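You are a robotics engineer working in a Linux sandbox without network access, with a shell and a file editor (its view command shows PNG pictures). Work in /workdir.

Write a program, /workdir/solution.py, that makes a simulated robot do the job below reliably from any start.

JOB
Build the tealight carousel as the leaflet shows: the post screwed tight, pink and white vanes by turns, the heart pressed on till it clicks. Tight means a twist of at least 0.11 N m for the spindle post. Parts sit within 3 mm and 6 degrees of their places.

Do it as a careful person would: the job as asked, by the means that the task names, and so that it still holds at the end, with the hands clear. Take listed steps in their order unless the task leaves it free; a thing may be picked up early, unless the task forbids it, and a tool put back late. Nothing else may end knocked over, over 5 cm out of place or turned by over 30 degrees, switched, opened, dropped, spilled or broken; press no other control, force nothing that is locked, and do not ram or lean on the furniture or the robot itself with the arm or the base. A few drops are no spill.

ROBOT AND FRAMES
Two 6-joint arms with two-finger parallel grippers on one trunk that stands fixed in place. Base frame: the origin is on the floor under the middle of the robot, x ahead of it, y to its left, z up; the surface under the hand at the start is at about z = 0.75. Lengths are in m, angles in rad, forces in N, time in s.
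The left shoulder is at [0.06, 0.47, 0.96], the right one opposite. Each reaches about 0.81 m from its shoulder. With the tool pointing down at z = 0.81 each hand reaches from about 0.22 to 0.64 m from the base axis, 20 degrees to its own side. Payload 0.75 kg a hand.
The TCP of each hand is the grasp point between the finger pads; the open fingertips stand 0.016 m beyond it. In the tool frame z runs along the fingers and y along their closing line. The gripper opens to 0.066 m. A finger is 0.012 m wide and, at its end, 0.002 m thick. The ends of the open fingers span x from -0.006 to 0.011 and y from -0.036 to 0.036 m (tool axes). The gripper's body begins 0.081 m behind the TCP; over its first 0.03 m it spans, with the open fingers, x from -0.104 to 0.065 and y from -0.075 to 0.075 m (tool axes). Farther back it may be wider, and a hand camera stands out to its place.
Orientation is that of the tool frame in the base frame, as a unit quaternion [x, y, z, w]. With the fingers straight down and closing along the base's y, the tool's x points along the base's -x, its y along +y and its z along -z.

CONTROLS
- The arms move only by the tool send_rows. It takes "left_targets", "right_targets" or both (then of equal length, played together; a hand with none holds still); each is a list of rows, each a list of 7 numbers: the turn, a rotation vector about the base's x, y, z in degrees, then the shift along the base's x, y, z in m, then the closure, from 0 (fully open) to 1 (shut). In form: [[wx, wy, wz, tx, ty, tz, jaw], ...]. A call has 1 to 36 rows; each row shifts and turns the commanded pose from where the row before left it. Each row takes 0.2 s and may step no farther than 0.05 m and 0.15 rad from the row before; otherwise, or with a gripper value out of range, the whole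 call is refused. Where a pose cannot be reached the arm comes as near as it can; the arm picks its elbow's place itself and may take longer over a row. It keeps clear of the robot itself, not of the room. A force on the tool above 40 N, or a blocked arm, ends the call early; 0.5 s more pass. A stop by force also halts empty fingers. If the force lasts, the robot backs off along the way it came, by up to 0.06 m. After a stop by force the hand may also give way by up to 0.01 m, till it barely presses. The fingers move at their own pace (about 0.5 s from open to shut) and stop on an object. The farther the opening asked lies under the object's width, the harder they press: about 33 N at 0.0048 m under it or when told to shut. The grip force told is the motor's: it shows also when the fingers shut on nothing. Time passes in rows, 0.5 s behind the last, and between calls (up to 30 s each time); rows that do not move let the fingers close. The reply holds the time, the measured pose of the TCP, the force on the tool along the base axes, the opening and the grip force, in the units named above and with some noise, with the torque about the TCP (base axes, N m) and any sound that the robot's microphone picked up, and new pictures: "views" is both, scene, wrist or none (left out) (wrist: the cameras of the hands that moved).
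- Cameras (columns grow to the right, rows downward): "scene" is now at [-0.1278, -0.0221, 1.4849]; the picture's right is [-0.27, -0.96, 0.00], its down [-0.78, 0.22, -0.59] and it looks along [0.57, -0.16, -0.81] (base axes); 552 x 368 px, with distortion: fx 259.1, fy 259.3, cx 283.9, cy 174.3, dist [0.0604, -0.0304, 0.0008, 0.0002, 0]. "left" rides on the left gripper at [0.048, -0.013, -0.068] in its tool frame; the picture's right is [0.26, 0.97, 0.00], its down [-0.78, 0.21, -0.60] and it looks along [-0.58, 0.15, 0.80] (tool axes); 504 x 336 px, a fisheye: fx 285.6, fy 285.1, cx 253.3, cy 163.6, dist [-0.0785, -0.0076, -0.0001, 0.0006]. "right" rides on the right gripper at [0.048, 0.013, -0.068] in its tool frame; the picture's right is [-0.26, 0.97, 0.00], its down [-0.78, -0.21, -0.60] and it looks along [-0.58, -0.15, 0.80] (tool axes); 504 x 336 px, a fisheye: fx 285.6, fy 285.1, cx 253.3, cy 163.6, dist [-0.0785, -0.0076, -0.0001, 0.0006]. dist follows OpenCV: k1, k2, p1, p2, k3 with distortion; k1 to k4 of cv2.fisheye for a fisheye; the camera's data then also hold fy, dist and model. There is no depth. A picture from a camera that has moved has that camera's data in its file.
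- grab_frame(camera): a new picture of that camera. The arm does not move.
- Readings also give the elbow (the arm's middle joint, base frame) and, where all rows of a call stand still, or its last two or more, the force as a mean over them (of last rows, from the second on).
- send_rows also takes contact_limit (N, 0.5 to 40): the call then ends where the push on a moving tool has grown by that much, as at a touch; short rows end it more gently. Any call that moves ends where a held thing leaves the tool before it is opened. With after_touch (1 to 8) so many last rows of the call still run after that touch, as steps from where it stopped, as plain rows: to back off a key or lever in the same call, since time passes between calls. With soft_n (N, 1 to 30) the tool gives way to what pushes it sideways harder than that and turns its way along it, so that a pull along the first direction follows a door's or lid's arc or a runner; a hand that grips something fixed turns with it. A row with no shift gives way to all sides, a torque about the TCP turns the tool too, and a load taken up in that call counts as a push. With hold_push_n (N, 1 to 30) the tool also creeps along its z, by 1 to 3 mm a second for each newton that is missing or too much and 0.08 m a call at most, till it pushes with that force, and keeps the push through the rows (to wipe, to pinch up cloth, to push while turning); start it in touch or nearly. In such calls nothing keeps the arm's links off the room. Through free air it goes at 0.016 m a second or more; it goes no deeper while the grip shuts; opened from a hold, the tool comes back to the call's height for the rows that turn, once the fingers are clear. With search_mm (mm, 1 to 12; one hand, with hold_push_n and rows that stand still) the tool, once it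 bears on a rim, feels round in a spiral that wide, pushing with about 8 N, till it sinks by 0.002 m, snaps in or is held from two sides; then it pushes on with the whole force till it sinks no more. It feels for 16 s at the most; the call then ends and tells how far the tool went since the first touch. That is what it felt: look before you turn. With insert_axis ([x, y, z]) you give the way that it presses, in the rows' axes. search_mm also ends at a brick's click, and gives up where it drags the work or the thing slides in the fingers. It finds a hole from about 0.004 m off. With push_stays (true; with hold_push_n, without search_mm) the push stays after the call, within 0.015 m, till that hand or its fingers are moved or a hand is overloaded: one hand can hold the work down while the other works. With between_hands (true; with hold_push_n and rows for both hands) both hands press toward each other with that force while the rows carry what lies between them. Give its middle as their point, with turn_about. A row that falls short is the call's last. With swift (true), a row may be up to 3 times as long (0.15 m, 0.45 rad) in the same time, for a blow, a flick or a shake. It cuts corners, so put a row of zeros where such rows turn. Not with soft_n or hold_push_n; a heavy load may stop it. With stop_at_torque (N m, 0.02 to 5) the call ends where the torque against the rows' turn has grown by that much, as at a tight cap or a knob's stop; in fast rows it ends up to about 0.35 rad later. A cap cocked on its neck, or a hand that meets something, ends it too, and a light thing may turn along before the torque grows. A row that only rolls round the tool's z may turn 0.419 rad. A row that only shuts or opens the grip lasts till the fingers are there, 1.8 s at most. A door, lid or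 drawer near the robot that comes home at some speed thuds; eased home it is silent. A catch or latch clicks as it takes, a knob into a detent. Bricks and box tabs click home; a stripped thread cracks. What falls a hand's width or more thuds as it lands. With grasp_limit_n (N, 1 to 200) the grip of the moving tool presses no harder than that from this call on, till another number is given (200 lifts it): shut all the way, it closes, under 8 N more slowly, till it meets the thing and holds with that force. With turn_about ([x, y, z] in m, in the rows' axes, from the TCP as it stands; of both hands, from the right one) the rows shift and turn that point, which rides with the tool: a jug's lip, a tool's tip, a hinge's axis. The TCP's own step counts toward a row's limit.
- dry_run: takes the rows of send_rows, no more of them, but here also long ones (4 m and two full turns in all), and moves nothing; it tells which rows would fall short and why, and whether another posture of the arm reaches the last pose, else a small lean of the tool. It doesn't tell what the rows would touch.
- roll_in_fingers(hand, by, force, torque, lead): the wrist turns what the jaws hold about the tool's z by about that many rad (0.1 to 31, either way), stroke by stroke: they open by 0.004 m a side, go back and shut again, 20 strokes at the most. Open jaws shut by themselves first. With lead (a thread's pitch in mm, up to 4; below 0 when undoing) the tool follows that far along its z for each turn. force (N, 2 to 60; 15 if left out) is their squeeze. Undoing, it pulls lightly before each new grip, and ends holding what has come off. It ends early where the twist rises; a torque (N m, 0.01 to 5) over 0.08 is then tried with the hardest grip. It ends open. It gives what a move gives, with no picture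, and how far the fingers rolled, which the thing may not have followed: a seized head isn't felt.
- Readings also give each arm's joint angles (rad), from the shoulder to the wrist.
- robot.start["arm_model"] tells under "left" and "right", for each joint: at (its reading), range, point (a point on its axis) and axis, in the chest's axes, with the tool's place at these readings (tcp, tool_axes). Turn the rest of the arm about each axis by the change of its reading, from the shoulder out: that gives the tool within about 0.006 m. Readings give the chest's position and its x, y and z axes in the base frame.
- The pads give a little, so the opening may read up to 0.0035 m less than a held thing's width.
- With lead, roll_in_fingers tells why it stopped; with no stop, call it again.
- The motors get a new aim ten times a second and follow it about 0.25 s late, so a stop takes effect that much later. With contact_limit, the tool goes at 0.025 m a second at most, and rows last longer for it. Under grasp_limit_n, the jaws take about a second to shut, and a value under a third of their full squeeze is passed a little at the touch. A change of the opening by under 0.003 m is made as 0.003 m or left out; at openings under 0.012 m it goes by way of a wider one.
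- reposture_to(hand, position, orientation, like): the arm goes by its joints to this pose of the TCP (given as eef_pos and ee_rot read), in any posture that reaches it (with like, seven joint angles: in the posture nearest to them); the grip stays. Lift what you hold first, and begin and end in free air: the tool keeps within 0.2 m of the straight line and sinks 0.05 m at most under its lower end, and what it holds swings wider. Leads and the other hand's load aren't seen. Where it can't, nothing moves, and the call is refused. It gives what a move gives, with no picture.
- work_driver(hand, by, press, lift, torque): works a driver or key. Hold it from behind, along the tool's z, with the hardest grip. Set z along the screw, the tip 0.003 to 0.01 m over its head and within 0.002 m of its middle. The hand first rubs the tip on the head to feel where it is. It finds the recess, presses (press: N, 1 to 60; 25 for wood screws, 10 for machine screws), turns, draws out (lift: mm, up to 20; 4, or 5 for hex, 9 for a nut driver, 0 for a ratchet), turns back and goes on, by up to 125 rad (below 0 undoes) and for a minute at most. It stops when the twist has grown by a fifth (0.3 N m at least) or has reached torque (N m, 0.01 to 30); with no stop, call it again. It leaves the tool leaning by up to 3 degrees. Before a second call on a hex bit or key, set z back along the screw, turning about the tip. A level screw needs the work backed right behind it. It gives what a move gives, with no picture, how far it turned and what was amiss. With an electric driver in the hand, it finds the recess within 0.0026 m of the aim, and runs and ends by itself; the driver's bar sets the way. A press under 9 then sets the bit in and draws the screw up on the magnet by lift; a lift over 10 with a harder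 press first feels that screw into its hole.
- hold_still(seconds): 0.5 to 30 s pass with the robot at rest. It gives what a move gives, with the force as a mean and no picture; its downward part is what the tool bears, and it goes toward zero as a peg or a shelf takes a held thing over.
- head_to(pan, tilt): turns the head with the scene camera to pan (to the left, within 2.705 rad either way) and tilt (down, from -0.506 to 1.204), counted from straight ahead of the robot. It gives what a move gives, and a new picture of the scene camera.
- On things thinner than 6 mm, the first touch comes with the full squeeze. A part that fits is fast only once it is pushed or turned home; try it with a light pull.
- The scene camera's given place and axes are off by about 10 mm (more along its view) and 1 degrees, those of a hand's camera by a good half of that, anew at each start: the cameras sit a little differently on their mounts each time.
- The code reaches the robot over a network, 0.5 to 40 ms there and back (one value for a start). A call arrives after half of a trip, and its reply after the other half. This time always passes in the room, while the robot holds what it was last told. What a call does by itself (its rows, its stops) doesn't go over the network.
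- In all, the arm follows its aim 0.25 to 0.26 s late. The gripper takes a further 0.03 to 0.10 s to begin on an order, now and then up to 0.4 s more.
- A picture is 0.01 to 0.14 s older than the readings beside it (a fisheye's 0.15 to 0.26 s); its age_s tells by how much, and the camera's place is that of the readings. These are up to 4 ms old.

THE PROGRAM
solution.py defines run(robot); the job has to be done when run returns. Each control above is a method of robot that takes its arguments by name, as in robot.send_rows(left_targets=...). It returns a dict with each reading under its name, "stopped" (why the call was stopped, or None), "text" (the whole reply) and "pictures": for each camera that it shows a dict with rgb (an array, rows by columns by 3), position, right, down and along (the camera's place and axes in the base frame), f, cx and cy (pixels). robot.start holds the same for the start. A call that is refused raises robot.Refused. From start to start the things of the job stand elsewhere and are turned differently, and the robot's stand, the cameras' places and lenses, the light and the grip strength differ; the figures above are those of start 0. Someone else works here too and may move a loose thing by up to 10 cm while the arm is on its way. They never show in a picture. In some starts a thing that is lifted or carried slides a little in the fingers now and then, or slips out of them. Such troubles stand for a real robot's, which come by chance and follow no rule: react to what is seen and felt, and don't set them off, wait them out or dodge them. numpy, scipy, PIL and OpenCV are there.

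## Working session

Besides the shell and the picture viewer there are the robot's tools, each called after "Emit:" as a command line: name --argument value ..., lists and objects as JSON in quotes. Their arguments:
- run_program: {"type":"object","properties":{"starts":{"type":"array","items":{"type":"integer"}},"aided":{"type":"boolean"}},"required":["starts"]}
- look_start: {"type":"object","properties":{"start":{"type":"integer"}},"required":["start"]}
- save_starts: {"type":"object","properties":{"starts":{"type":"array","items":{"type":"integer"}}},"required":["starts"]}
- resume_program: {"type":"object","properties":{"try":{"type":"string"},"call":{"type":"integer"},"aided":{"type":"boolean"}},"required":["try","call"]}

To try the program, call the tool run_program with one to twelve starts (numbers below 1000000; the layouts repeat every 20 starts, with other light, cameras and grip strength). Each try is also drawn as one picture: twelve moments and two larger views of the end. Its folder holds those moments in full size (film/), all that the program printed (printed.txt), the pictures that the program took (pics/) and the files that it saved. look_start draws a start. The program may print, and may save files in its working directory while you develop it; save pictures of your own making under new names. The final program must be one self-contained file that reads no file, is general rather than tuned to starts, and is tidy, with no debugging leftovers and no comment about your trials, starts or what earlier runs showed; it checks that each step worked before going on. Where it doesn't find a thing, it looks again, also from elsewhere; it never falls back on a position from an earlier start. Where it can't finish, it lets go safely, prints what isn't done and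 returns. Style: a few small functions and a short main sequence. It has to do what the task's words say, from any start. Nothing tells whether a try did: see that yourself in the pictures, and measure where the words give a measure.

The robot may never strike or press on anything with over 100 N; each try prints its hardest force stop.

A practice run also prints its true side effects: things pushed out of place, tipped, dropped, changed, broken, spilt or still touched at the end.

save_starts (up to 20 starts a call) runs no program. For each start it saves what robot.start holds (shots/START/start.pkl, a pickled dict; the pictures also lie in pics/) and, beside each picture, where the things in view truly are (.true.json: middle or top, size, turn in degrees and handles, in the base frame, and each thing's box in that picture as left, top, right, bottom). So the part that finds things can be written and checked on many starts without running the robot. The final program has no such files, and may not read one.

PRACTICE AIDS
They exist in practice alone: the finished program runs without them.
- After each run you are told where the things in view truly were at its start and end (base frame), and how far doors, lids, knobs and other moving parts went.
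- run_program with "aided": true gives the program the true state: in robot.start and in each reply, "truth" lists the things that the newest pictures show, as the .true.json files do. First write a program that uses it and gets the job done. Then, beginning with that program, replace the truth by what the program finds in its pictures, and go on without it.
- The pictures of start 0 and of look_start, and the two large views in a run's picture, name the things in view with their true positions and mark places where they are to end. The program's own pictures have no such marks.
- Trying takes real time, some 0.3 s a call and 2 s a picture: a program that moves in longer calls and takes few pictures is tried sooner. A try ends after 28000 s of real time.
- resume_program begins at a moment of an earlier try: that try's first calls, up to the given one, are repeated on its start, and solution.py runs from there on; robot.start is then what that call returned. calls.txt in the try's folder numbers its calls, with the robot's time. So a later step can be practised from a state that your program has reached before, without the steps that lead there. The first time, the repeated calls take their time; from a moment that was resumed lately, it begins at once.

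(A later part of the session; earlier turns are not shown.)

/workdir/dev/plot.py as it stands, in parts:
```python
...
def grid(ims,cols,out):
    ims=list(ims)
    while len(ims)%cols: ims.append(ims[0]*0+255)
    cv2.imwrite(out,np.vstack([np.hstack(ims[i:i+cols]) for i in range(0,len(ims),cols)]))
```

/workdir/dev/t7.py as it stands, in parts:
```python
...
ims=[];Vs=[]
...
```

View /workdir/v/a.png

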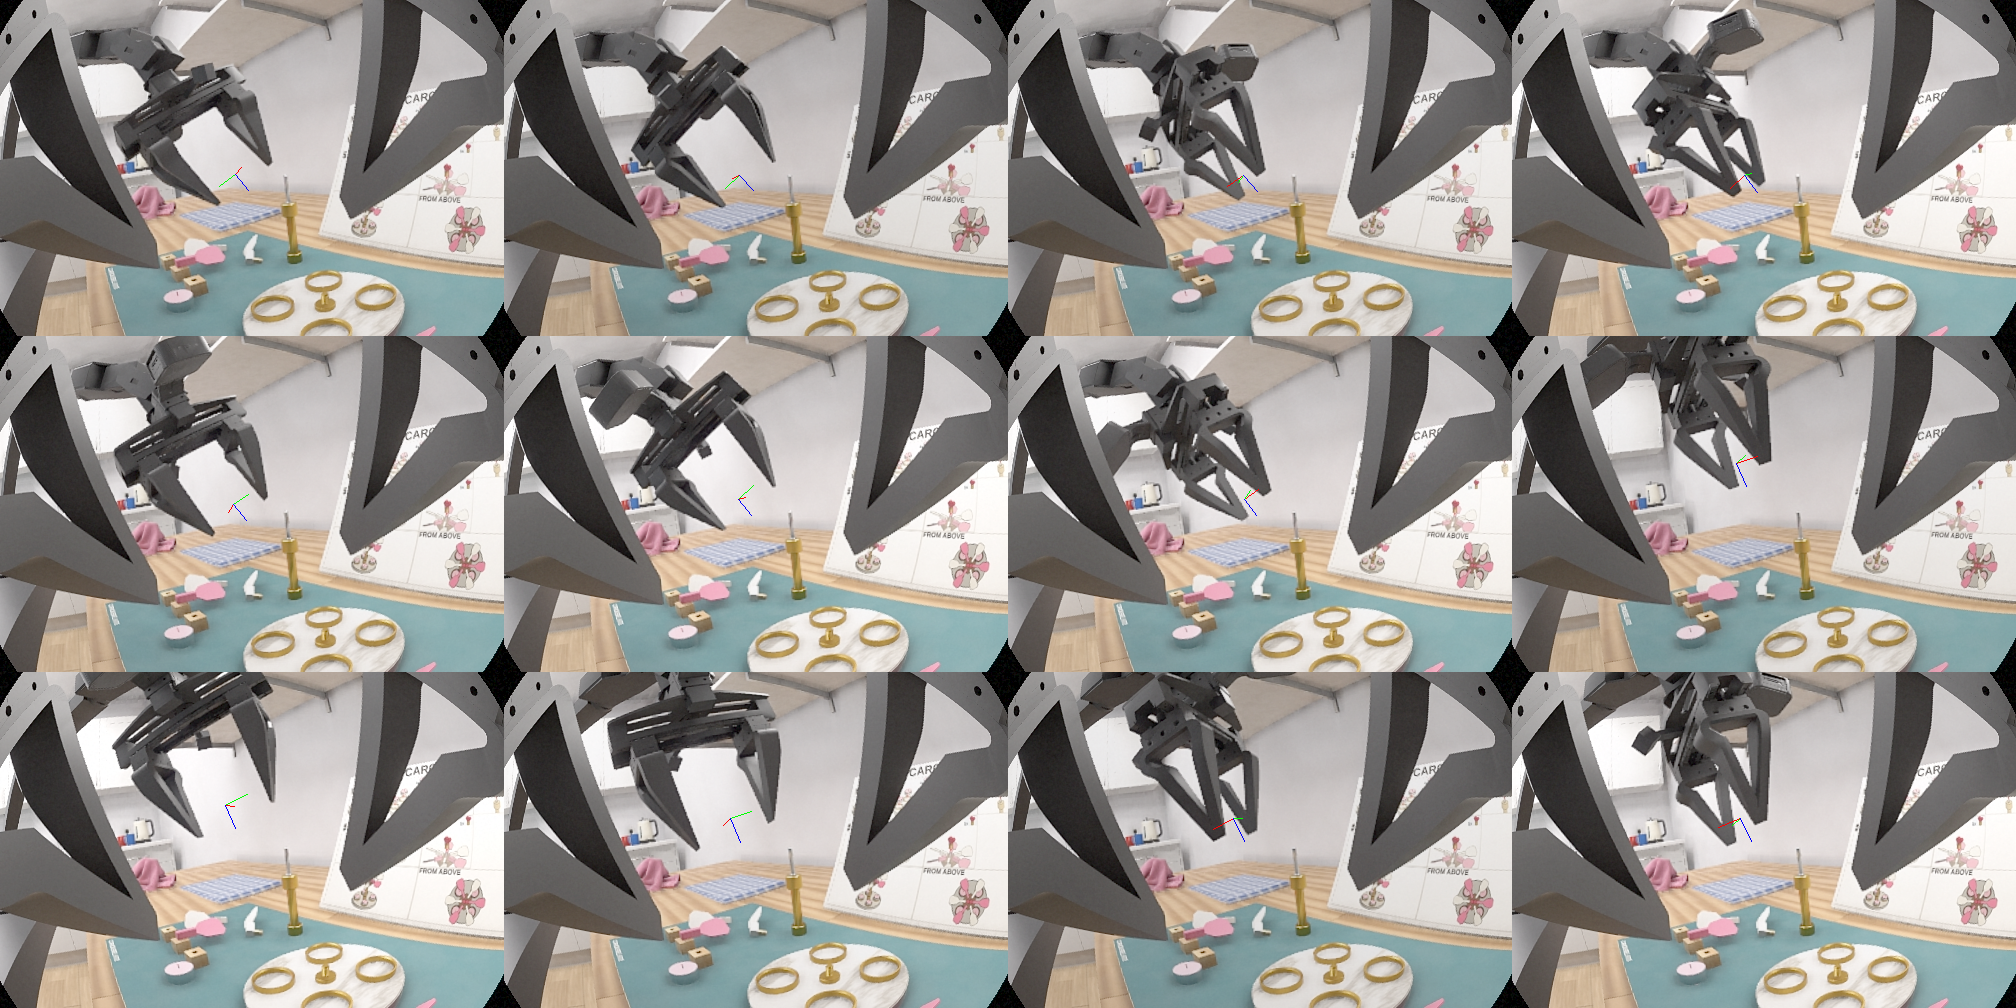

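```bash
cd /workdir; ls; ls dev src runs; cat src/a_geometry.py
```

```text
d4
dev
pics
runs
shots
solution.py
src
start0
v
dev:
ba.py
base0.py
base1.py
models.py
mont.py
plot.py
t1.py
t2.py
t3.py
t4.py
t5.py
t6.py
t7.py
v0.py

runs:
002_start1
003_start0
004_start0
005_start0
006_start0

src:
a_geometry.py
import cv2
import numpy as np
from scipy.spatial.transform import Rotation

MM = 0.001
UP = np.array([0.0, 0.0, 1.0])


# ---------------------------------------------------------------- poses (4 x 4 matrices, angles in degrees)

def pose(position=(0, 0, 0), rotation=None):
    matrix = np.eye(4)
    matrix[:3, 3] = position
    if rotation is not None:
        matrix[:3, :3] = rotation
    return matrix


def shift(x=0.0, y=0.0, z=0.0):
    return pose((x, y, z))


def turn(axis, degrees):
    i, j = {"x": (1, 2), "y": (2, 0), "z": (0, 1)}[axis]
    c, s = np.cos(np.radians(degrees)), np.sin(np.radians(degrees))
    matrix = np.eye(4)
    matrix[i, i], matrix[i, j], matrix[j, i], matrix[j, j] = c, -s, s, c
    return matrix


def inverse(a):
    return pose(-a[:3, :3].T @ a[:3, 3], a[:3, :3].T)


def place(a, points):
    return np.asarray(points) @ a[:3, :3].T + a[:3, 3]


def nudged(a, step):
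    """The pose shifted by step[:3] and turned about its own origin by the rotation vector step[3:]."""
    return pose(a[:3, 3] + step[:3], cv2.Rodrigues(np.array(step[3:], float))[0] @ a[:3, :3])


def difference(a, b):
    """The step that nudges b into a."""
    return np.r_[a[:3, 3] - b[:3, 3], Rotation.from_matrix(a[:3, :3] @ b[:3, :3].T).as_rotvec()]


def unit(v):
    return v / np.maximum(np.linalg.norm(v, axis=-1, keepdims=True), 1e-12)


def heading(v):
    return np.degrees(np.arctan2(v[1], v[0]))


def angle(u, v):
    return np.degrees(np.arccos(np.clip(unit(u) @ unit(v), -1, 1)))


def wrap(degrees, period=360.0):
    return (degrees + period / 2) % period - period / 2


def ramp(x, low, high):
    return np.clip((x - low) / (high - low), 0, 1)
```

```bash
cd /workdir; cat dev/base1.py; cat dev/v0.py; cat dev/models.py
```

```text
import numpy as np, cv2, pickle, os, time
from scipy.spatial.transform import Rotation as Rot
np.set_printoptions(precision=4, suppress=True, linewidth=200)
def rx(a): return Rot.from_euler('x',a,degrees=True).as_matrix()
def ry(a): return Rot.from_euler('y',a,degrees=True).as_matrix()
def rz(a): return Rot.from_euler('z',a,degrees=True).as_matrix()
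R0=np.diag([-1.,1,-1])
def tool(az,tilt,roll=0): return rz(az)@ry(-tilt)@R0@rz(roll)
SH={'left':np.array([.06,.47,.96]),'right':np.array([.06,-.47,.96])}
SG={'left':-1,'right':1}
L1,L2,L3,EO=0.30594,0.3,0.1997,0.1974
def azim(h,p): return np.degrees(np.arctan2(p[1]-SH[h][1],p[0]-SH[h][0]))
def fk(h,q):
    s=SG[h]; q=np.degrees(q)
    A=rz(s*q[0]); e=SH[h]+A@ry(q[1]+np.degrees(EO))@[0,0,L1]
    B=A@ry(q[1]+q[2]); w=e+B@[0,0,L2]
    R=B@rz(s*q[3])@ry(q[4])@rz(s*q[5])
    return w+R@[0,0,L3],R
def ik(h,p,R):
    s=SG[h]; w=p-L3*R[:,2]-SH[h]; d=np.linalg.norm(w)
    c=(d*d-L1*L1-L2*L2)/(2*L1*L2)
    if abs(c)>1: return None
    e=np.arccos(c); a=np.arctan2(w[1],w[0])
    up=np.arctan2(np.hypot(w[0],w[1]),w[2])-np.arctan2(L2*np.sin(e),L1+L2*c)
    M=(rz(np.degrees(a))@ry(np.degrees(up+e))).T@R
    q5=np.arctan2(M[1,2],M[0,2]); q6=np.arccos(np.clip(M[2,2],-1,1)); q7=np.arctan2(M[2,1],-M[2,0])
    return np.array([s*a,up-EO,e+EO,s*q5,q6,s*q7])
def ok(h,p,R):
    q=ik(h,np.array(p),R)
    return q is not None and q[2]>0.5 and q[1]<1.2 and abs(q[3])<2.0 and 0.15<q[4]<2.1 and abs(q[5])<2.9
LOG=[]
class Arm:
    def __init__(s,robot,h):
        s.robot=robot; s.h=h; s.r=robot.start
        s.p,s.R=s.meas(); s.jaw=0
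    def meas(s): return np.array(s.r[s.h+'_eef_pos']),Rot.from_quat(s.r[s.h+'_ee_rot']).as_matrix()
    def move(s,p=None,R=None,jaw=None,views='none',step=0.04,still=2,tag='',**kw):
        p=s.p if p is None else np.array(p,float); R=s.R if R is None else R
        if not ok(s.h,p,R): print('SKIP',p); return None
        if jaw is not None: s.jaw=jaw
        w=Rot.from_matrix(R@s.R.T).as_rotvec(); d=p-s.p
        n=max(1,int(np.ceil(max(np.linalg.norm(d)/step,np.linalg.norm(w)/0.14))))
        rows=[list(np.degrees(w/n))+list(d/n)+[s.jaw]]*n+[[0]*6+[s.jaw]]*still
        while rows:
            part,rows=rows[:36],rows[36:]
            s.r=s.robot.send_rows(**{s.h+'_targets':[[float(x) for x in r] for r in part]},views=views if not rows else 'none',**kw)
        s.p,s.R=p,R
        mp,mR=s.meas()
        log(s.h[0],tag,'cmd',p,'err',np.round((mp-p)*1000,1),np.degrees(Rot.from_matrix(mR@R.T).as_rotvec()).round(1),'F',s.r[s.h+'_ft_force'],'gap',s.r[s.h+'_finger_gap'],'q',s.r[s.h+'_joint angles'],s.r['stopped'])
        LOG.append(dict(h=s.h,tag=tag,p=p,R=R,r=s.r))
        return s.r
def save(): pickle.dump(LOG,open('log.pkl','wb'))
def log(*a): print(*a,file=open('log.txt','a'))
exec(open('/workdir/src/a_geometry.py').read())
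import pickle
np.set_printoptions(precision=4, suppress=True, linewidth=200)
def circle(radius, sides=32, phase=0.0):
    a = np.radians(phase) + np.arange(sides) * 2 * np.pi / sides
    return radius * np.c_[np.cos(a), np.sin(a)]
def box(x0, x1, y0, y1):
    return np.array([[x0, y0], [x1, y0], [x1, y1], [x0, y1]], float)
FROZEN=[]
class Prism:
    def __init__(self, outline, low, high, colour, at=np.eye(4), kind="solid", spacing=1.5, counts=None):
        outline = np.asarray(outline, float)[::-1 if kind in ("bore","mark") else 1]
        ring = np.c_[outline, np.zeros(len(outline))]
        along = np.roll(ring, -1, 0) - ring
        side = unit(np.cross(along, UP))
        rows = []; self.counts=[]
        it=iter(FROZEN.pop(0)) if FROZEN else None
        for i, corner in enumerate(ring):
            edges = [(corner + high * UP, along[i], UP, side[i])]
            if kind != "mark":
                edges += [(corner + low * UP, along[i], -UP, side[i]), (corner + low * UP, (high - low) * UP, side[i - 1], side[i])]
            for start, way, first, second in edges:
                n = max(1, int(np.linalg.norm(way) / spacing+0.3719)) if it is None else next(it)
                self.counts.append(n)
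                rows += [(start + way * (k + 0.5) / n, unit(way), first, second) for k in range(n)]
        rows = np.array(rows)
        self.points = place(at, rows[:, 0] * MM)
        self.tangent, self.first, self.second = (rows[:, k] @ at[:3, :3].T for k in (1, 2, 3))
        self.corners = place(at, np.r_[ring + low * UP, ring + high * UP] * MM)
        self.normals = np.r_[side, [UP, -UP]] @ at[:3, :3].T
        self.reach = (self.normals @ self.corners.T).max(1)
        self.colour, self.kind = colour, kind
    def hides(self, points, eye, behind=0):
        points = points + (points-eye)*np.reshape(behind,(-1,1))
        depth = self.reach - 0.00005 - points @ self.normals.T
        rate = (eye - points) @ self.normals.T
        t = depth / np.where(np.abs(rate) < 1e-9, 1e-9, rate)
        enter = np.where(rate < 0, t, 0).max(1)
        leave = np.where(rate < 0, 1, t).min(1)
        return enter < leave
class Shape:
    def __init__(self, *prisms):
        self.prisms = prisms
        for name in ("points", "tangent", "first", "second"):
            setattr(self, name, np.concatenate([getattr(p, name) for p in prisms]))
        self.colour = np.concatenate([[p.colour] * len(p.points) for p in prisms])
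        self.marks = np.concatenate([[p.kind == "mark"] * len(p.points) for p in prisms])
        self.solids = [p for p in prisms if p.kind == "solid"]
    def outline(self, eye):
        sight = eye - self.points
        first, second = (np.einsum("ij,ij->i", n, sight) > 0 for n in (self.first, self.second))
        seen = np.flatnonzero(np.where(self.marks, first, first != second))
        for solid in self.solids:
            seen = seen[~solid.hides(self.points[seen], eye, (self.colour[seen]==solid.colour)&~self.marks[seen])]
        return seen
def colour_maps(rgb):
    r, g, b = cv2.split(cv2.GaussianBlur(rgb, (0, 0), 0.7))
    total = r + g + b + 30
    red, yellow, light = (r - g) / total, (g - b) / total, (total-30) / 3
    grey = 1 - ramp(np.hypot(red, yellow), 0.04, 0.08)
    return dict(
        pink=ramp(red, 0.04, 0.12) * ramp(-yellow, -0.01, 0.02),
        gold=ramp(yellow, 0.06, 0.14),
        beige=ramp(yellow, 0.02, 0.06) * ramp(red, -0.04, 0.0),
        brown=ramp(red, 0.02, 0.08) * ramp(yellow, -0.01, 0.02) * ramp(-light, -200, -160),
        white=grey * ramp(light, 60, 110),
        grey=ramp(red,-0.09,-0.05),
        teal=ramp(-red, 0.04, 0.09),
        dark=grey * ramp(-light, -95, -65),
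        any=np.ones_like(r))
class View:
    def __init__(self, picture, at=None):
        self.rgb = picture["rgb"].astype(np.float32)
        self.focal = np.array([picture["f"], picture["fy"]])
        self.centre = np.array([picture["cx"], picture["cy"]])
        self.lens = np.array(picture["dist"], float)
        axes = np.c_[picture["right"], picture["down"], picture["along"]]
        self.pose = pose(picture["position"], Rotation.from_matrix(axes).as_matrix()) if at is None else at
        self.maps = colour_maps(self.rgb)
    def bend(self, theta):
        t2 = theta * theta
        return theta * (1 + t2 * (self.lens[0] + t2 * (self.lens[1] + t2 * (self.lens[2] + t2 * self.lens[3]))))
    def pixels(self, local):
        r = np.maximum(np.hypot(local[..., 0], local[..., 1]), 1e-9)
        return self.centre + self.focal * local[..., :2] * (self.bend(np.minimum(np.arctan2(r, local[..., 2]), 1.6)) / r)[..., None]
    def project(self, points):
        return self.pixels(place(inverse(self.pose), points))
    def rays(self, pixels):
        flat = (np.asarray(pixels, float) - self.centre) / self.focal
        table = np.linspace(0, 1.6, 1601)
        theta = np.interp(np.linalg.norm(flat, axis=-1), self.bend(table), table)[..., None]
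        return np.concatenate([unit(flat) * np.sin(theta), np.cos(theta)], -1) @ self.pose[:3, :3].T
    def on_level(self, pixels, z):
        rays = self.rays(pixels)
        return self.pose[:3, 3] + rays * ((z - self.pose[2, 3]) / rays[..., 2:])
def sample(image, pixels):
    pixels = pixels.astype(np.float32)
    return cv2.remap(image, pixels[..., 0], pixels[..., 1], cv2.INTER_LINEAR, borderMode=cv2.BORDER_REPLICATE)
def find_edges(view, shape, at, reach):
    local = inverse(view.pose) @ at
    seen = shape.outline(inverse(local)[:3, 3])
    points = shape.points[seen]
    pixels = view.pixels(place(local, points))
    ok=np.all((pixels > 3) & (pixels < np.array(view.rgb.shape[1::-1]) - 4), 1)
    seen,points,pixels=seen[ok],points[ok],pixels[ok]
    if not len(seen): return seen,pixels,pixels,np.zeros(0)
    along = view.pixels(place(local, points + 1e-4 * shape.tangent[seen])) - pixels
    outward = view.pixels(place(local, points + 1e-4 * np.where(shape.marks[seen,None],shape.second[seen],shape.first[seen] + shape.second[seen]))) - pixels
    normal = unit(along[:, ::-1] * [1, -1])
    normal *= np.sign(np.einsum("ij,ij->i", normal, outward) + 1e-12)[:, None]
    offsets = np.arange(-reach - 3, reach + 4)
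    lines = pixels[:, None] + offsets[:, None] * normal[:, None]
    rgb = sample(view.rgb, lines)
    member = np.zeros(rgb.shape[:2], np.float32)
    for colour in set(shape.colour[seen]):
        rows = shape.colour[seen] == colour
        member[rows] = sample(view.maps[colour], lines[rows])
    dark=sample(view.maps['dark'],lines)
    n = 2 * reach + 1
    part = lambda a, k: a[:, 3 + k:3 + k + n]
    step = part(rgb, -1) - part(rgb, 1) + 0.5 * (part(rgb, -2) - part(rgb, 2))
    contrast = np.linalg.norm(step, axis=2)
    peak=(contrast>=np.roll(contrast,1,1))&(contrast>=np.roll(contrast,-1,1))
    inside, outside = np.maximum(part(member, -2), part(member, -3)), np.minimum(part(member, 2), part(member, 3))
    gate = np.where(shape.marks[seen, None], (step.sum(2) > 0)*inside, inside * (1 - 0.85*outside))
    score = gate * np.minimum(contrast, 150) * peak
    best = np.argmax(score * np.exp(-0.5 * (offsets[3:-3] / (0.8 * reach)) ** 2), 1)
    rows = np.arange(len(seen))
    window = rgb[rows[:, None], best[:, None] + np.arange(1, 6)]
    slope = np.maximum(np.einsum("ijk,ik->ij", window[:, :-1] - window[:, 1:], unit(step[rows, best])), 0) ** 1.5
    offset = best - reach + slope @ [-1.5, -0.5, 0.5, 1.5] / (slope.sum(1) + 1e-6)
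    weight = ramp(score[rows, best], 12, 50)
    return seen, pixels + offset[:, None] * normal, normal, weight
def fit(views, shape, at, spread, reaches=(12, 8, 5, 3, 2)):
    prior = at
    stiff = np.diag(1 / np.square(spread))
    for reach in reaches:
        found = [(v, *find_edges(v, shape, at, reach)) for v in views]
        def misses(p):
            return np.concatenate([np.einsum("ij,ij->i", v.project(place(p, shape.points[s])) - px, n) for v, s, px, n, w in found])
        weight = np.concatenate([f[4] for f in found])
        for k in range(4):
            miss = misses(at)
            jac = np.array([misses(nudged(at, 1e-5 * e)) - miss for e in np.eye(6)]).T / 1e-5
            scale=max(0.5,reach*0.5**k/2)
            w = weight / (1 + (miss / scale) ** 2)/ max(1,scale)**2
            info = jac.T @ (jac * w[:, None]) + stiff
            at = nudged(at, -np.linalg.solve(info, jac.T @ (w * miss) + stiff @ difference(at, prior)))
    miss=misses(at)
    return at, (weight*(np.abs(miss)<1.2)).sum()/max(len(miss),1), np.sqrt(np.diag(np.linalg.inv(info)))
def draw(view, items, scale=3, crop=None, edges=True):
    im = cv2.resize(view.rgb.astype(np.uint8)[..., ::-1], None, fx=scale, fy=scale, interpolation=cv2.INTER_CUBIC)
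    allp=[]
    for shape, at in items:
        seen = shape.outline((inverse(at) @ view.pose)[:3, 3])
        px = view.project(place(at, shape.points[seen])); allp.append(px)
        for p in (px + 0.5) * scale - 0.5:
            if abs(p).max()<1e4: cv2.circle(im, tuple(int(x) for x in (p * 16).round()), 16, (0, 255, 0), -1, cv2.LINE_AA, 4)
    if crop:
        c=((np.concatenate(allp).min(0)+np.concatenate(allp).max(0))/2*scale).astype(int)
        im=cv2.getRectSubPix(im,crop,(float(c[0]),float(c[1])))
    return im
exec(open('/workdir/dev/plot.py').read())
def board(bx=-70,bw=12,bh=20,hw=3.3,x0=-190,x1=150,y1=380,b1=170,b2=232,b3=294):
    ps=[Prism(box(x0,x1,-y1,y1),-0.01,0,'teal',kind='wall',spacing=5)]
    for y in (b1,b2,b3,-b1,-b2,-b3):
        at=shift(bx*MM,y*MM)
        ps+=[Prism(box(-bw,bw,-bw,bw),0,bh,'beige',at),Prism(box(-hw,hw,-hw,hw),0,bh,'beige',at,'mark',1.5)]
    return Shape(*ps)
def plinth(R=84,H=16,rr=54,ro=22.6,ri=20.1,rh=6.5,cr=11,ch=4.5,sr=4,sh=12,cf=0.5):
    ps=[Prism(circle(R,64),0,H-cf,'grey',spacing=4),Prism(circle(R-cf,64),H-cf,H,'grey',spacing=4),Prism(circle(cr),H,H+ch,'gold'),Prism(circle(sr,16),H+ch,H+ch+sh,'gold')]
    for k in range(4):
        at=turn('z',45+90*k)@shift(rr*MM)
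        ps+=[Prism(circle(ro),H,H+rh,'gold',at,'wall'),Prism(circle(ri),H,H+rh,'gold',at,'bore')]
    return Shape(*ps)
def vane(colour='pink',pw=3,pl=14,x0=-4,x1=27,bw=4,bh=11,pitch=30,zc=5.5,th=1,a0=26,w0=4,a1=42,w1=19,a2=66,w2=21,a3=76,w3=11):
    half=[(a0,w0),(a1,w1),(a2,w2),(a3,w3)]
    out=[(a,-w) for a,w in half]+half[::-1]
    return Shape(Prism(box(-pw,pw,-pw,pw),-pl,0,'beige'),Prism(box(x0,x1,-bw,bw),0,bh,colour),Prism(out,-th,th,colour,shift(z=zc*MM)@turn('x',pitch)))
def hub(R=33,H=18,hr=20,hw=3.3,cr=3.2):
    ps=[Prism(circle(R,6,30),0,H,'brown'),Prism(circle(cr,12),0,H,'brown',kind='mark')]
    ps+=[Prism(box(hr-hw,hr+hw,-hw,hw),0,H,'brown',turn('z',60*k),'mark') for k in range(6)]
    return Shape(*ps)
def post(fr=10,fh=12,sr=6.5,c0=85,cr=12.5,c1=102,pr=3,top=138):
    return Shape(Prism(circle(fr),0,fh,'gold'),Prism(circle(sr),fh,c0,'gold'),Prism(circle(cr),c0,c1,'gold'),Prism(circle(pr,16),c1,top,'any'))
def tea(R=19,H=16):
    return Shape(Prism(circle(R,48),H-0.01,H,'grey',spacing=3))
def heart(fr=7.5,fh=18,th=4,lr=8.5,lx=6.5,lz=33.5,tip=16,sx=12.5,sz=27.5):
    at=turn('x',90)
    return Shape(Prism(circle(fr,24),0,fh,'gold'),Prism(circle(lr,24)+[lx,lz],-th,th,'pink',at),Prism(circle(lr,24)+[-lx,lz],-th,th,'pink',at),Prism([(0,tip),(sx,sz),(0,lz),(-sx,sz)],-th,th,'pink',at))
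```

```bash
cd /workdir; cat dev/t7.py; cat dev/t6.py; cat dev/plot.py; cat dev/mont.py; cat solution.py; ls start0/pics shots/0/pics; cat shots/0/pics/000_scene.true.json | head -c 3000
```

```text
exec(open('/workdir/dev/base1.py').read()); exec(open('/workdir/dev/v0.py').read())
A=pickle.load(open('runs/006_start0/log.pkl','rb')); L=[dict(r=dict(A[i-1]['r'],pictures=e['r']['pictures'])) for i,e in enumerate(A) if e['tag']=='other' and A[i-1]['tag']!='other'][-14:]
X={'right':np.array([10.4,0.1,-0.9,-29.7,1.5,-60.9,-6.7,-0.9,-1.4,1.,-10.4,-1.8])/1000,'left':np.array([0.6,0.6,-1.3,-3.7,3.3,-3.2,8.6,2.1,-10.,-0.7,-18.9,-0.5])/1000}
def rd(r,h): return pose(r[h+'_eef_pos'],Rotation.from_quat(r[h+'_ee_rot']).as_matrix())
def true(r,h):
    T=rd(r,h); return pose(*fk(h,ik(h,T[:3,3],T[:3,:3])+X[h][:6]))
ims=[];Vs=[]
for e in L:
    r=e['r']; v=View(r['pictures']['right']); v.pose=true(r,'right')@nudged(inverse(rd(r,'right'))@v.pose,X['right'][6:])
    v.pose=inverse(true(r,'left'))@v.pose; Vs.append(v)
    im=cv2.resize(v.rgb.astype(np.uint8)[...,::-1],None,fx=1,fy=1)
    im=(255*(im/255.)**0.6).astype(np.uint8)
    o=v.project(np.zeros(3))
    for k in range(3): cv2.line(im,tuple(o.round().astype(int)),tuple(v.project(np.eye(3)[k]*0.02).round().astype(int)),[(0,0,255),(0,255,0),(255,0,0)][k])
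    ims.append(im[::-1,::-1])
grid(ims[:12],4,'v/a.png')
exec(open('/workdir/dev/base1.py').read()); exec(open('/workdir/dev/v0.py').read())
from scipy.optimize import least_squares
D=pickle.load(open('d4/all.pkl','rb')); idx,C,sd,P,objs=pickle.load(open('d4/ba.pkl','rb'))
def toolpose(e):
    r=e['r'];h=e['h']; return pose(r[h+'_eef_pos'],Rotation.from_quat(r[h+'_ee_rot']).as_matrix())
def frames(h,q):
    s=SG[h]; q=np.degrees(q)
    A=rz(s*q[0]); e=SH[h]+A@ry(q[1]+np.degrees(EO))@[0,0,L1]
    B=A@ry(q[1]+q[2]); w=e+B@[0,0,L2]; B2=B@rz(s*q[3]); R=B2@ry(q[4])
    return [SH[h],SH[h],e,w,w,w],[s*UP,A[:,1],A[:,1],s*B[:,2],B2[:,1],s*R[:,2]],e,w,w+R[:,2]*L3
def grav(h,q):
    pts,axs,e,w,t=frames(h,q)
    masses=[((SH[h]+e)/2,0.8,1),((e+w)/2,0.75,2),(w+(t-w)*0.45,0.9,5)]
    return np.array([sum(axs[j]@np.cross(c-pts[j],[0,0,-9.81*m]) for c,m,k in masses if j<=k) for j in range(6)])
for h in ('right','left'):
  sel=[k for k,i in enumerate(idx) if D[i]['h']==h]
  Ts=[toolpose(D[idx[k]]) for k in sel]; Cs=[View(D[idx[k]]['pic']).pose for k in sel]; Q=[ik(h,T[:3,3],T[:3,:3]) for T in Ts]
  mounts=np.array([difference(inverse(T)@c,inverse(Ts[0])@Cs[0]) for T,c in zip(Ts,Cs)]); print('given mount scatter',mounts.std(0)*1000, np.mean([(inverse(T)@c)[:3,3] for T,c in zip(Ts,Cs)],0))
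  M0=nudged(inverse(Ts[0])@Cs[0],mounts.mean(0))
  for name,use,given in [('offs',range(12),0),('offs',range(12),1),('offs+grav',range(18),0),('offs+grav',range(18),1),('offs+grav+base',range(24),0),('offs+grav+base',range(24),1),('offs+base',list(range(12))+list(range(18,24)),1)]:
    use=list(use)
    def pred(y,q,T,c):
        x=np.zeros(24); x[use]=y
        p,R=fk(h,q+x[:6]+x[12:18]*grav(h,q))
        Tt=pose(p,R); Tt=shift(*SH[h])@nudged(np.eye(4),x[18:24])@shift(*-SH[h])@Tt
        return Tt@nudged(inverse(T)@c if given else M0,x[6:12])
    pri=np.r_[[.05]*6,[.006]*3,[.012]*3,[.02]*6,[.005]*3,[.01]*3][use]
    def res(y): return np.concatenate([difference(C[k],pred(y,q,T,c))/(sd[k]+([.0003]*3+[.001]*3)) for k,q,T,c in zip(sel,Q,Ts,Cs)]+[y/pri])
    r=least_squares(res,np.zeros(len(use)),loss='soft_l1'); y=r.x
    E=np.array([difference(C[k],pred(y,q,T,c)) for k,q,T,c in zip(sel,Q,Ts,Cs)])
    print(h,name,given,'cost',round(r.cost,1),'rms mm/mrad',(np.sqrt(np.median(E**2,0))*1480).round(2)); print('    ',(y*1000).round(1))
import numpy as np,cv2
COL=[(0,0,220),(0,160,0),(220,0,0),(0,160,200),(200,0,200),(160,160,0)]
def panel(series,title='',w=900,h=220,xs=None,dots=False):
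    im=np.full((h,w,3),255,np.uint8)
    a=np.concatenate([np.ravel(s) for s in series]); lo,hi=np.nanmin(a),np.nanmax(a); hi+=1e-9
    if xs is None: xs=[np.arange(len(s)) for s in series]
    xa=np.concatenate(xs); x0,x1=xa.min(),xa.max()+1e-9
    Y=lambda v:int(h-15-(v-lo)/(hi-lo)*(h-35))
    for v in np.linspace(lo,hi,5):
        cv2.line(im,(50,Y(v)),(w,Y(v)),(220,220,220)); cv2.putText(im,f'{v:.3g}',(0,Y(v)+4),0,0.4,(0,0,0))
    X=lambda x:int(55+(x-x0)/(x1-x0)*(w-65))
    for v in np.linspace(x0,x1,7): cv2.putText(im,f'{v:.3g}',(X(v)-12,h-2),0,0.35,(0,0,0))
    for k,s in enumerate(series):
        pts=[(X(x),Y(v)) for x,v in zip(xs[k],s) if np.isfinite(v)]
        if not dots: cv2.polylines(im,[np.array(pts)],False,COL[k%6],1,cv2.LINE_AA)
        for p in pts: cv2.circle(im,p,2 if dots else 1,COL[k%6],-1)
    cv2.putText(im,title,(60,14),0,0.5,(0,0,0))
    return im
def grid(ims,cols,out):
    ims=list(ims)
    while len(ims)%cols: ims.append(ims[0]*0+255)
    cv2.imwrite(out,np.vstack([np.hstack(ims[i:i+cols]) for i in range(0,len(ims),cols)]))
import sys,cv2,numpy as np
# usage: mont.py out scale cols rot files...
out,sc,cols,rot=sys.argv[1],float(sys.argv[2]),int(sys.argv[3]),int(sys.argv[4])
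ims=[]
for f in sys.argv[5:]:
    im=cv2.imread(f)
    if rot and 'scene' not in f: im=im[::-1,::-1]
    im=cv2.resize(im,(int(504*sc),int(336*sc)),interpolation=cv2.INTER_CUBIC)
    cv2.putText(im,f.split('/')[-1][:-4],(5,20),0,0.6,(0,255,255),2)
    ims.append(im)
while len(ims)%cols: ims.append(ims[0]*0)
cv2.imwrite(out,np.vstack([np.hstack(ims[i:i+cols]) for i in range(0,len(ims),cols)]))
import numpy as np, cv2, pickle, os, time
from scipy.spatial.transform import Rotation as Rot
np.set_printoptions(precision=4, suppress=True, linewidth=200)
def rx(a): return Rot.from_euler('x',a,degrees=True).as_matrix()
def ry(a): return Rot.from_euler('y',a,degrees=True).as_matrix()
def rz(a): return Rot.from_euler('z',a,degrees=True).as_matrix()
R0=np.diag([-1.,1,-1])
def tool(az,tilt,roll=0): return rz(az)@ry(-tilt)@R0@rz(roll)
SH={'left':np.array([.06,.47,.96]),'right':np.array([.06,-.47,.96])}
SG={'left':-1,'right':1}
L1,L2,L3,EO=0.30594,0.3,0.1997,0.1974
def azim(h,p): return np.degrees(np.arctan2(p[1]-SH[h][1],p[0]-SH[h][0]))
def fk(h,q):
    s=SG[h]; q=np.degrees(q)
    A=rz(s*q[0]); e=SH[h]+A@ry(q[1]+np.degrees(EO))@[0,0,L1]
    B=A@ry(q[1]+q[2]); w=e+B@[0,0,L2]
    R=B@rz(s*q[3])@ry(q[4])@rz(s*q[5])
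    return w+R@[0,0,L3],R
def ik(h,p,R):
    s=SG[h]; w=p-L3*R[:,2]-SH[h]; d=np.linalg.norm(w)
    c=(d*d-L1*L1-L2*L2)/(2*L1*L2)
    if abs(c)>1: return None
    e=np.arccos(c); a=np.arctan2(w[1],w[0])
    up=np.arctan2(np.hypot(w[0],w[1]),w[2])-np.arctan2(L2*np.sin(e),L1+L2*c)
    M=(rz(np.degrees(a))@ry(np.degrees(up+e))).T@R
    q5=np.arctan2(M[1,2],M[0,2]); q6=np.arccos(np.clip(M[2,2],-1,1)); q7=np.arctan2(M[2,1],-M[2,0])
    return np.array([s*a,up-EO,e+EO,s*q5,q6,s*q7])
def ok(h,p,R):
    q=ik(h,np.array(p),R)
    return q is not None and q[2]>0.5 and q[1]<1.2 and abs(q[3])<2.0 and 0.15<q[4]<2.1 and abs(q[5])<2.9
LOG=[]
class Arm:
    def __init__(s,robot,h):
        s.robot=robot; s.h=h; s.r=robot.start
        s.p,s.R=s.meas(); s.jaw=0
    def meas(s): return np.array(s.r[s.h+'_eef_pos']),Rot.from_quat(s.r[s.h+'_ee_rot']).as_matrix()
    def move(s,p=None,R=None,jaw=None,views='none',step=0.04,still=2,tag='',**kw):
        p=s.p if p is None else np.array(p,float); R=s.R if R is None else R
        if not ok(s.h,p,R): print('SKIP',p); return None
        if jaw is not None: s.jaw=jaw
        w=Rot.from_matrix(R@s.R.T).as_rotvec(); d=p-s.p
        n=max(1,int(np.ceil(max(np.linalg.norm(d)/step,np.linalg.norm(w)/0.14))))
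        rows=[list(np.degrees(w/n))+list(d/n)+[s.jaw]]*n+[[0]*6+[s.jaw]]*still
        while rows:
            part,rows=rows[:36],rows[36:]
            s.r=s.robot.send_rows(**{s.h+'_targets':[[float(x) for x in r] for r in part]},views=views if not rows else 'none',**kw)
        s.p,s.R=p,R
        mp,mR=s.meas()
        log(s.h[0],tag,'cmd',p,'err',np.round((mp-p)*1000,1),np.degrees(Rot.from_matrix(mR@R.T).as_rotvec()).round(1),'F',s.r[s.h+'_ft_force'],'gap',s.r[s.h+'_finger_gap'],'q',s.r[s.h+'_joint angles'],s.r['stopped'])
        LOG.append(dict(h=s.h,tag=tag,p=p,R=R,r=s.r))
        return s.r
def save(): pickle.dump(LOG,open('log.pkl','wb'))
def log(*a): print(*a,file=open('log.txt','a'))
def jmove(A,p,R,**kw):
    q0=ik(A.h,A.p,A.R); q1=ik(A.h,np.array(p),R)
    n=max(1,int(np.ceil(np.abs(q1-q0).max()/0.8)))
    for i in range(1,n+1): A.move(*fk(A.h,q0+(q1-q0)*i/n),still=3 if i==n else 0)
def run(robot):
    L=Arm(robot,'left'); Q=Arm(robot,'right')
    jmove(Q,[0.36,-0.17,0.93],tool(62,50))
    for pos,az,t,rolls in [([0.44,0.02,0.90],-50,0,(0,45,90,135,165,-45,-90,-135)),([0.45,0.0,0.93],-50,35,(-135,-90,-45,0,45,90,135)),([0.42,-0.04,0.96],-50,20,(135,90,45,0,-45,-90,-135))]:
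        for roll in rolls:
            jmove(L,pos,tool(az,t,roll))
            r=robot.grab_frame(camera='right'); LOG.append(dict(h='right',tag='other',r=r))
    jmove(L,[0.44,0.05,0.97],tool(-50,10))
    jmove(L,[0.55,0.2,1.05],tool(-20,50))
    for j in (0,0.2,0.4,0.6,0.8,1.0,0): L.move(jaw=j,still=4,views='wrist',tag='finger')
    save()
shots/0/pics:
000_left.json
000_left.png
000_left.true.json
000_right.json
000_right.png
000_right.true.json
000_scene.json
000_scene.png
000_scene.true.json

start0/pics:
000_left.json
000_left.png
000_right.json
000_right.png
000_scene.json
000_scene.png
{"time_s": 0.0, "things": [{"name": "pink tealight", "centre": [0.386, 0.081, 0.77], "size": [0.038, 0.038, 0.023], "yaw": -117.0, "tilt": 0, "foot_top_z": [0.759, 0.782], "box": [208, 189, 222, 202]}, {"name": "pink tealight", "centre": [0.346, -0.031, 0.77], "size": [0.038, 0.038, 0.023], "yaw": -105.0, "tilt": 0, "foot_top_z": [0.759, 0.782], "box": [245, 192, 257, 204]}, {"name": "pink tealight", "centre": [0.318, -0.108, 0.77], "size": [0.038, 0.038, 0.023], "yaw": -34.0, "tilt": 0, "foot_top_z": [0.759, 0.782], "box": [271, 193, 282, 206]}, {"name": "pink tealight", "centre": [0.305, -0.192, 0.77], "size": [0.038, 0.038, 0.023], "yaw": 0.0, "tilt": 0, "foot_top_z": [0.759, 0.782], "box": [296, 191, 308, 203]}, {"name": "rotor hub", "centre": [0.543, -0.379, 0.768], "size": [0.057, 0.066, 0.018], "yaw": -10.0, "tilt": 0, "foot_top_z": [0.759, 0.777], "box": [320, 129, 338, 144]}, {"name": "pink vane", "centre": [0.459, -0.179, 0.77], "size": [0.08, 0.037, 0.031], "yaw": -10.0, "tilt": 75, "foot_top_z": [0.744, 0.796], "box": [280, 152, 291, 173]}, {"name": "white vane", "centre": [0.552, 0.16, 0.77], "size": [0.08, 0.037, 0.031], "yaw": 55.0, "tilt": 75, "foot_top_z": [0.744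, 0.796], "box": [175, 155, 199, 168]}, {"name": "pink vane", "centre": [0.456, 0.167, 0.78], "size": [0.08, 0.037, 0.031], "yaw": 0.0, "tilt": 2, "foot_top_z": [0.763, 0.797], "box": [178, 172, 191, 192]}, {"name": "white vane", "centre": [0.515, -0.29, 0.77], "size": [0.08, 0.037, 0.031], "yaw": 7.0, "tilt": 75, "foot_top_z": [0.744, 0.796], "box": [301, 136, 318, 154]}, {"name": "pink vane", "centre": [0.449, -0.438, 0.766], "size": [0.08, 0.037, 0.031], "yaw": -162.0, "tilt": 83, "foot_top_z": [0.744, 0.788], "box": [343, 143, 362, 158]}, {"name": "white vane", "centre": [0.501, 0.248, 0.77], "size": [0.08, 0.037, 0.031], "yaw": 149.0, "tilt": 75, "foot_top_z": [0.744, 0.796], "box": [151, 169, 171, 189]}, {"name": "spindle post", "centre": [0.58, 0.085, 0.828], "size": [0.025, 0.025, 0.138], "yaw": -90.0, "tilt": 0, "foot_top_z": [0.759, 0.897]}, {"name": "heart finial", "centre": [0.378, -0.389, 0.767], "size": [0.03, 0.016, 0.042], "yaw": -99.0, "tilt": 95, "foot_top_z": [0.757, 0.776], "box": [345, 162, 355, 173]}, {"name": "carousel kit board", "centre": [0.47, -0.065, 0.764], "size": [0.76, 0.34, 0.029], "yaw": -90.0, "tilt": 0, "foot_top_z": [0.75, 0.779], "box": [137, 119, 373, 240]}, {"name": "carousel plinth", "centre": [0.49, -0.065, 0.775], "size": [0.168, 0.168, 0.033], "yaw": -90.0, "tilt": 0, "foot_top_z": [0.759, 0.792], "box": [229, 145, 276, 183]}]}
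```

View /workdir/start0/pics/000_scene.png

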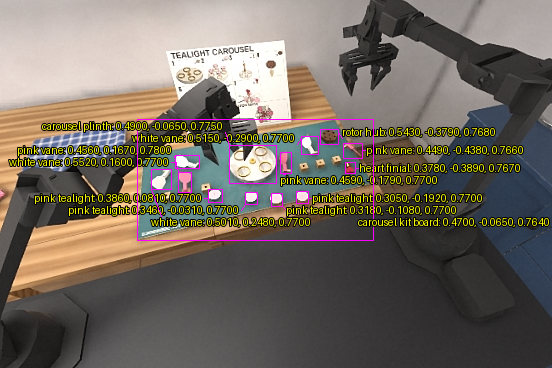

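```bash
cd /workdir; rm -f v/*.png; cat > dev/t8.py <<'E'
exec(open('/workdir/dev/t7.py').read().split("grid(ims")[0])
F=[e for e in A if e['tag']=='finger']
fi=[]
for e in F[:6]:
    im=e['r']['pictures']['left']['rgb'][::-1,::-1,::-1]
    im=(255*(im/255.)**0.6).astype(np.uint8); cv2.putText(im,str(e['r']['left_finger_gap']),(5,20),0,0.6,(0,255,255),2); fi.append(im)
grid(fi+[ims[k] for k in (0,2,3,5,7,9)],3,'v/a.png')
E
python dev/t8.py
```

```text
(no output)
```

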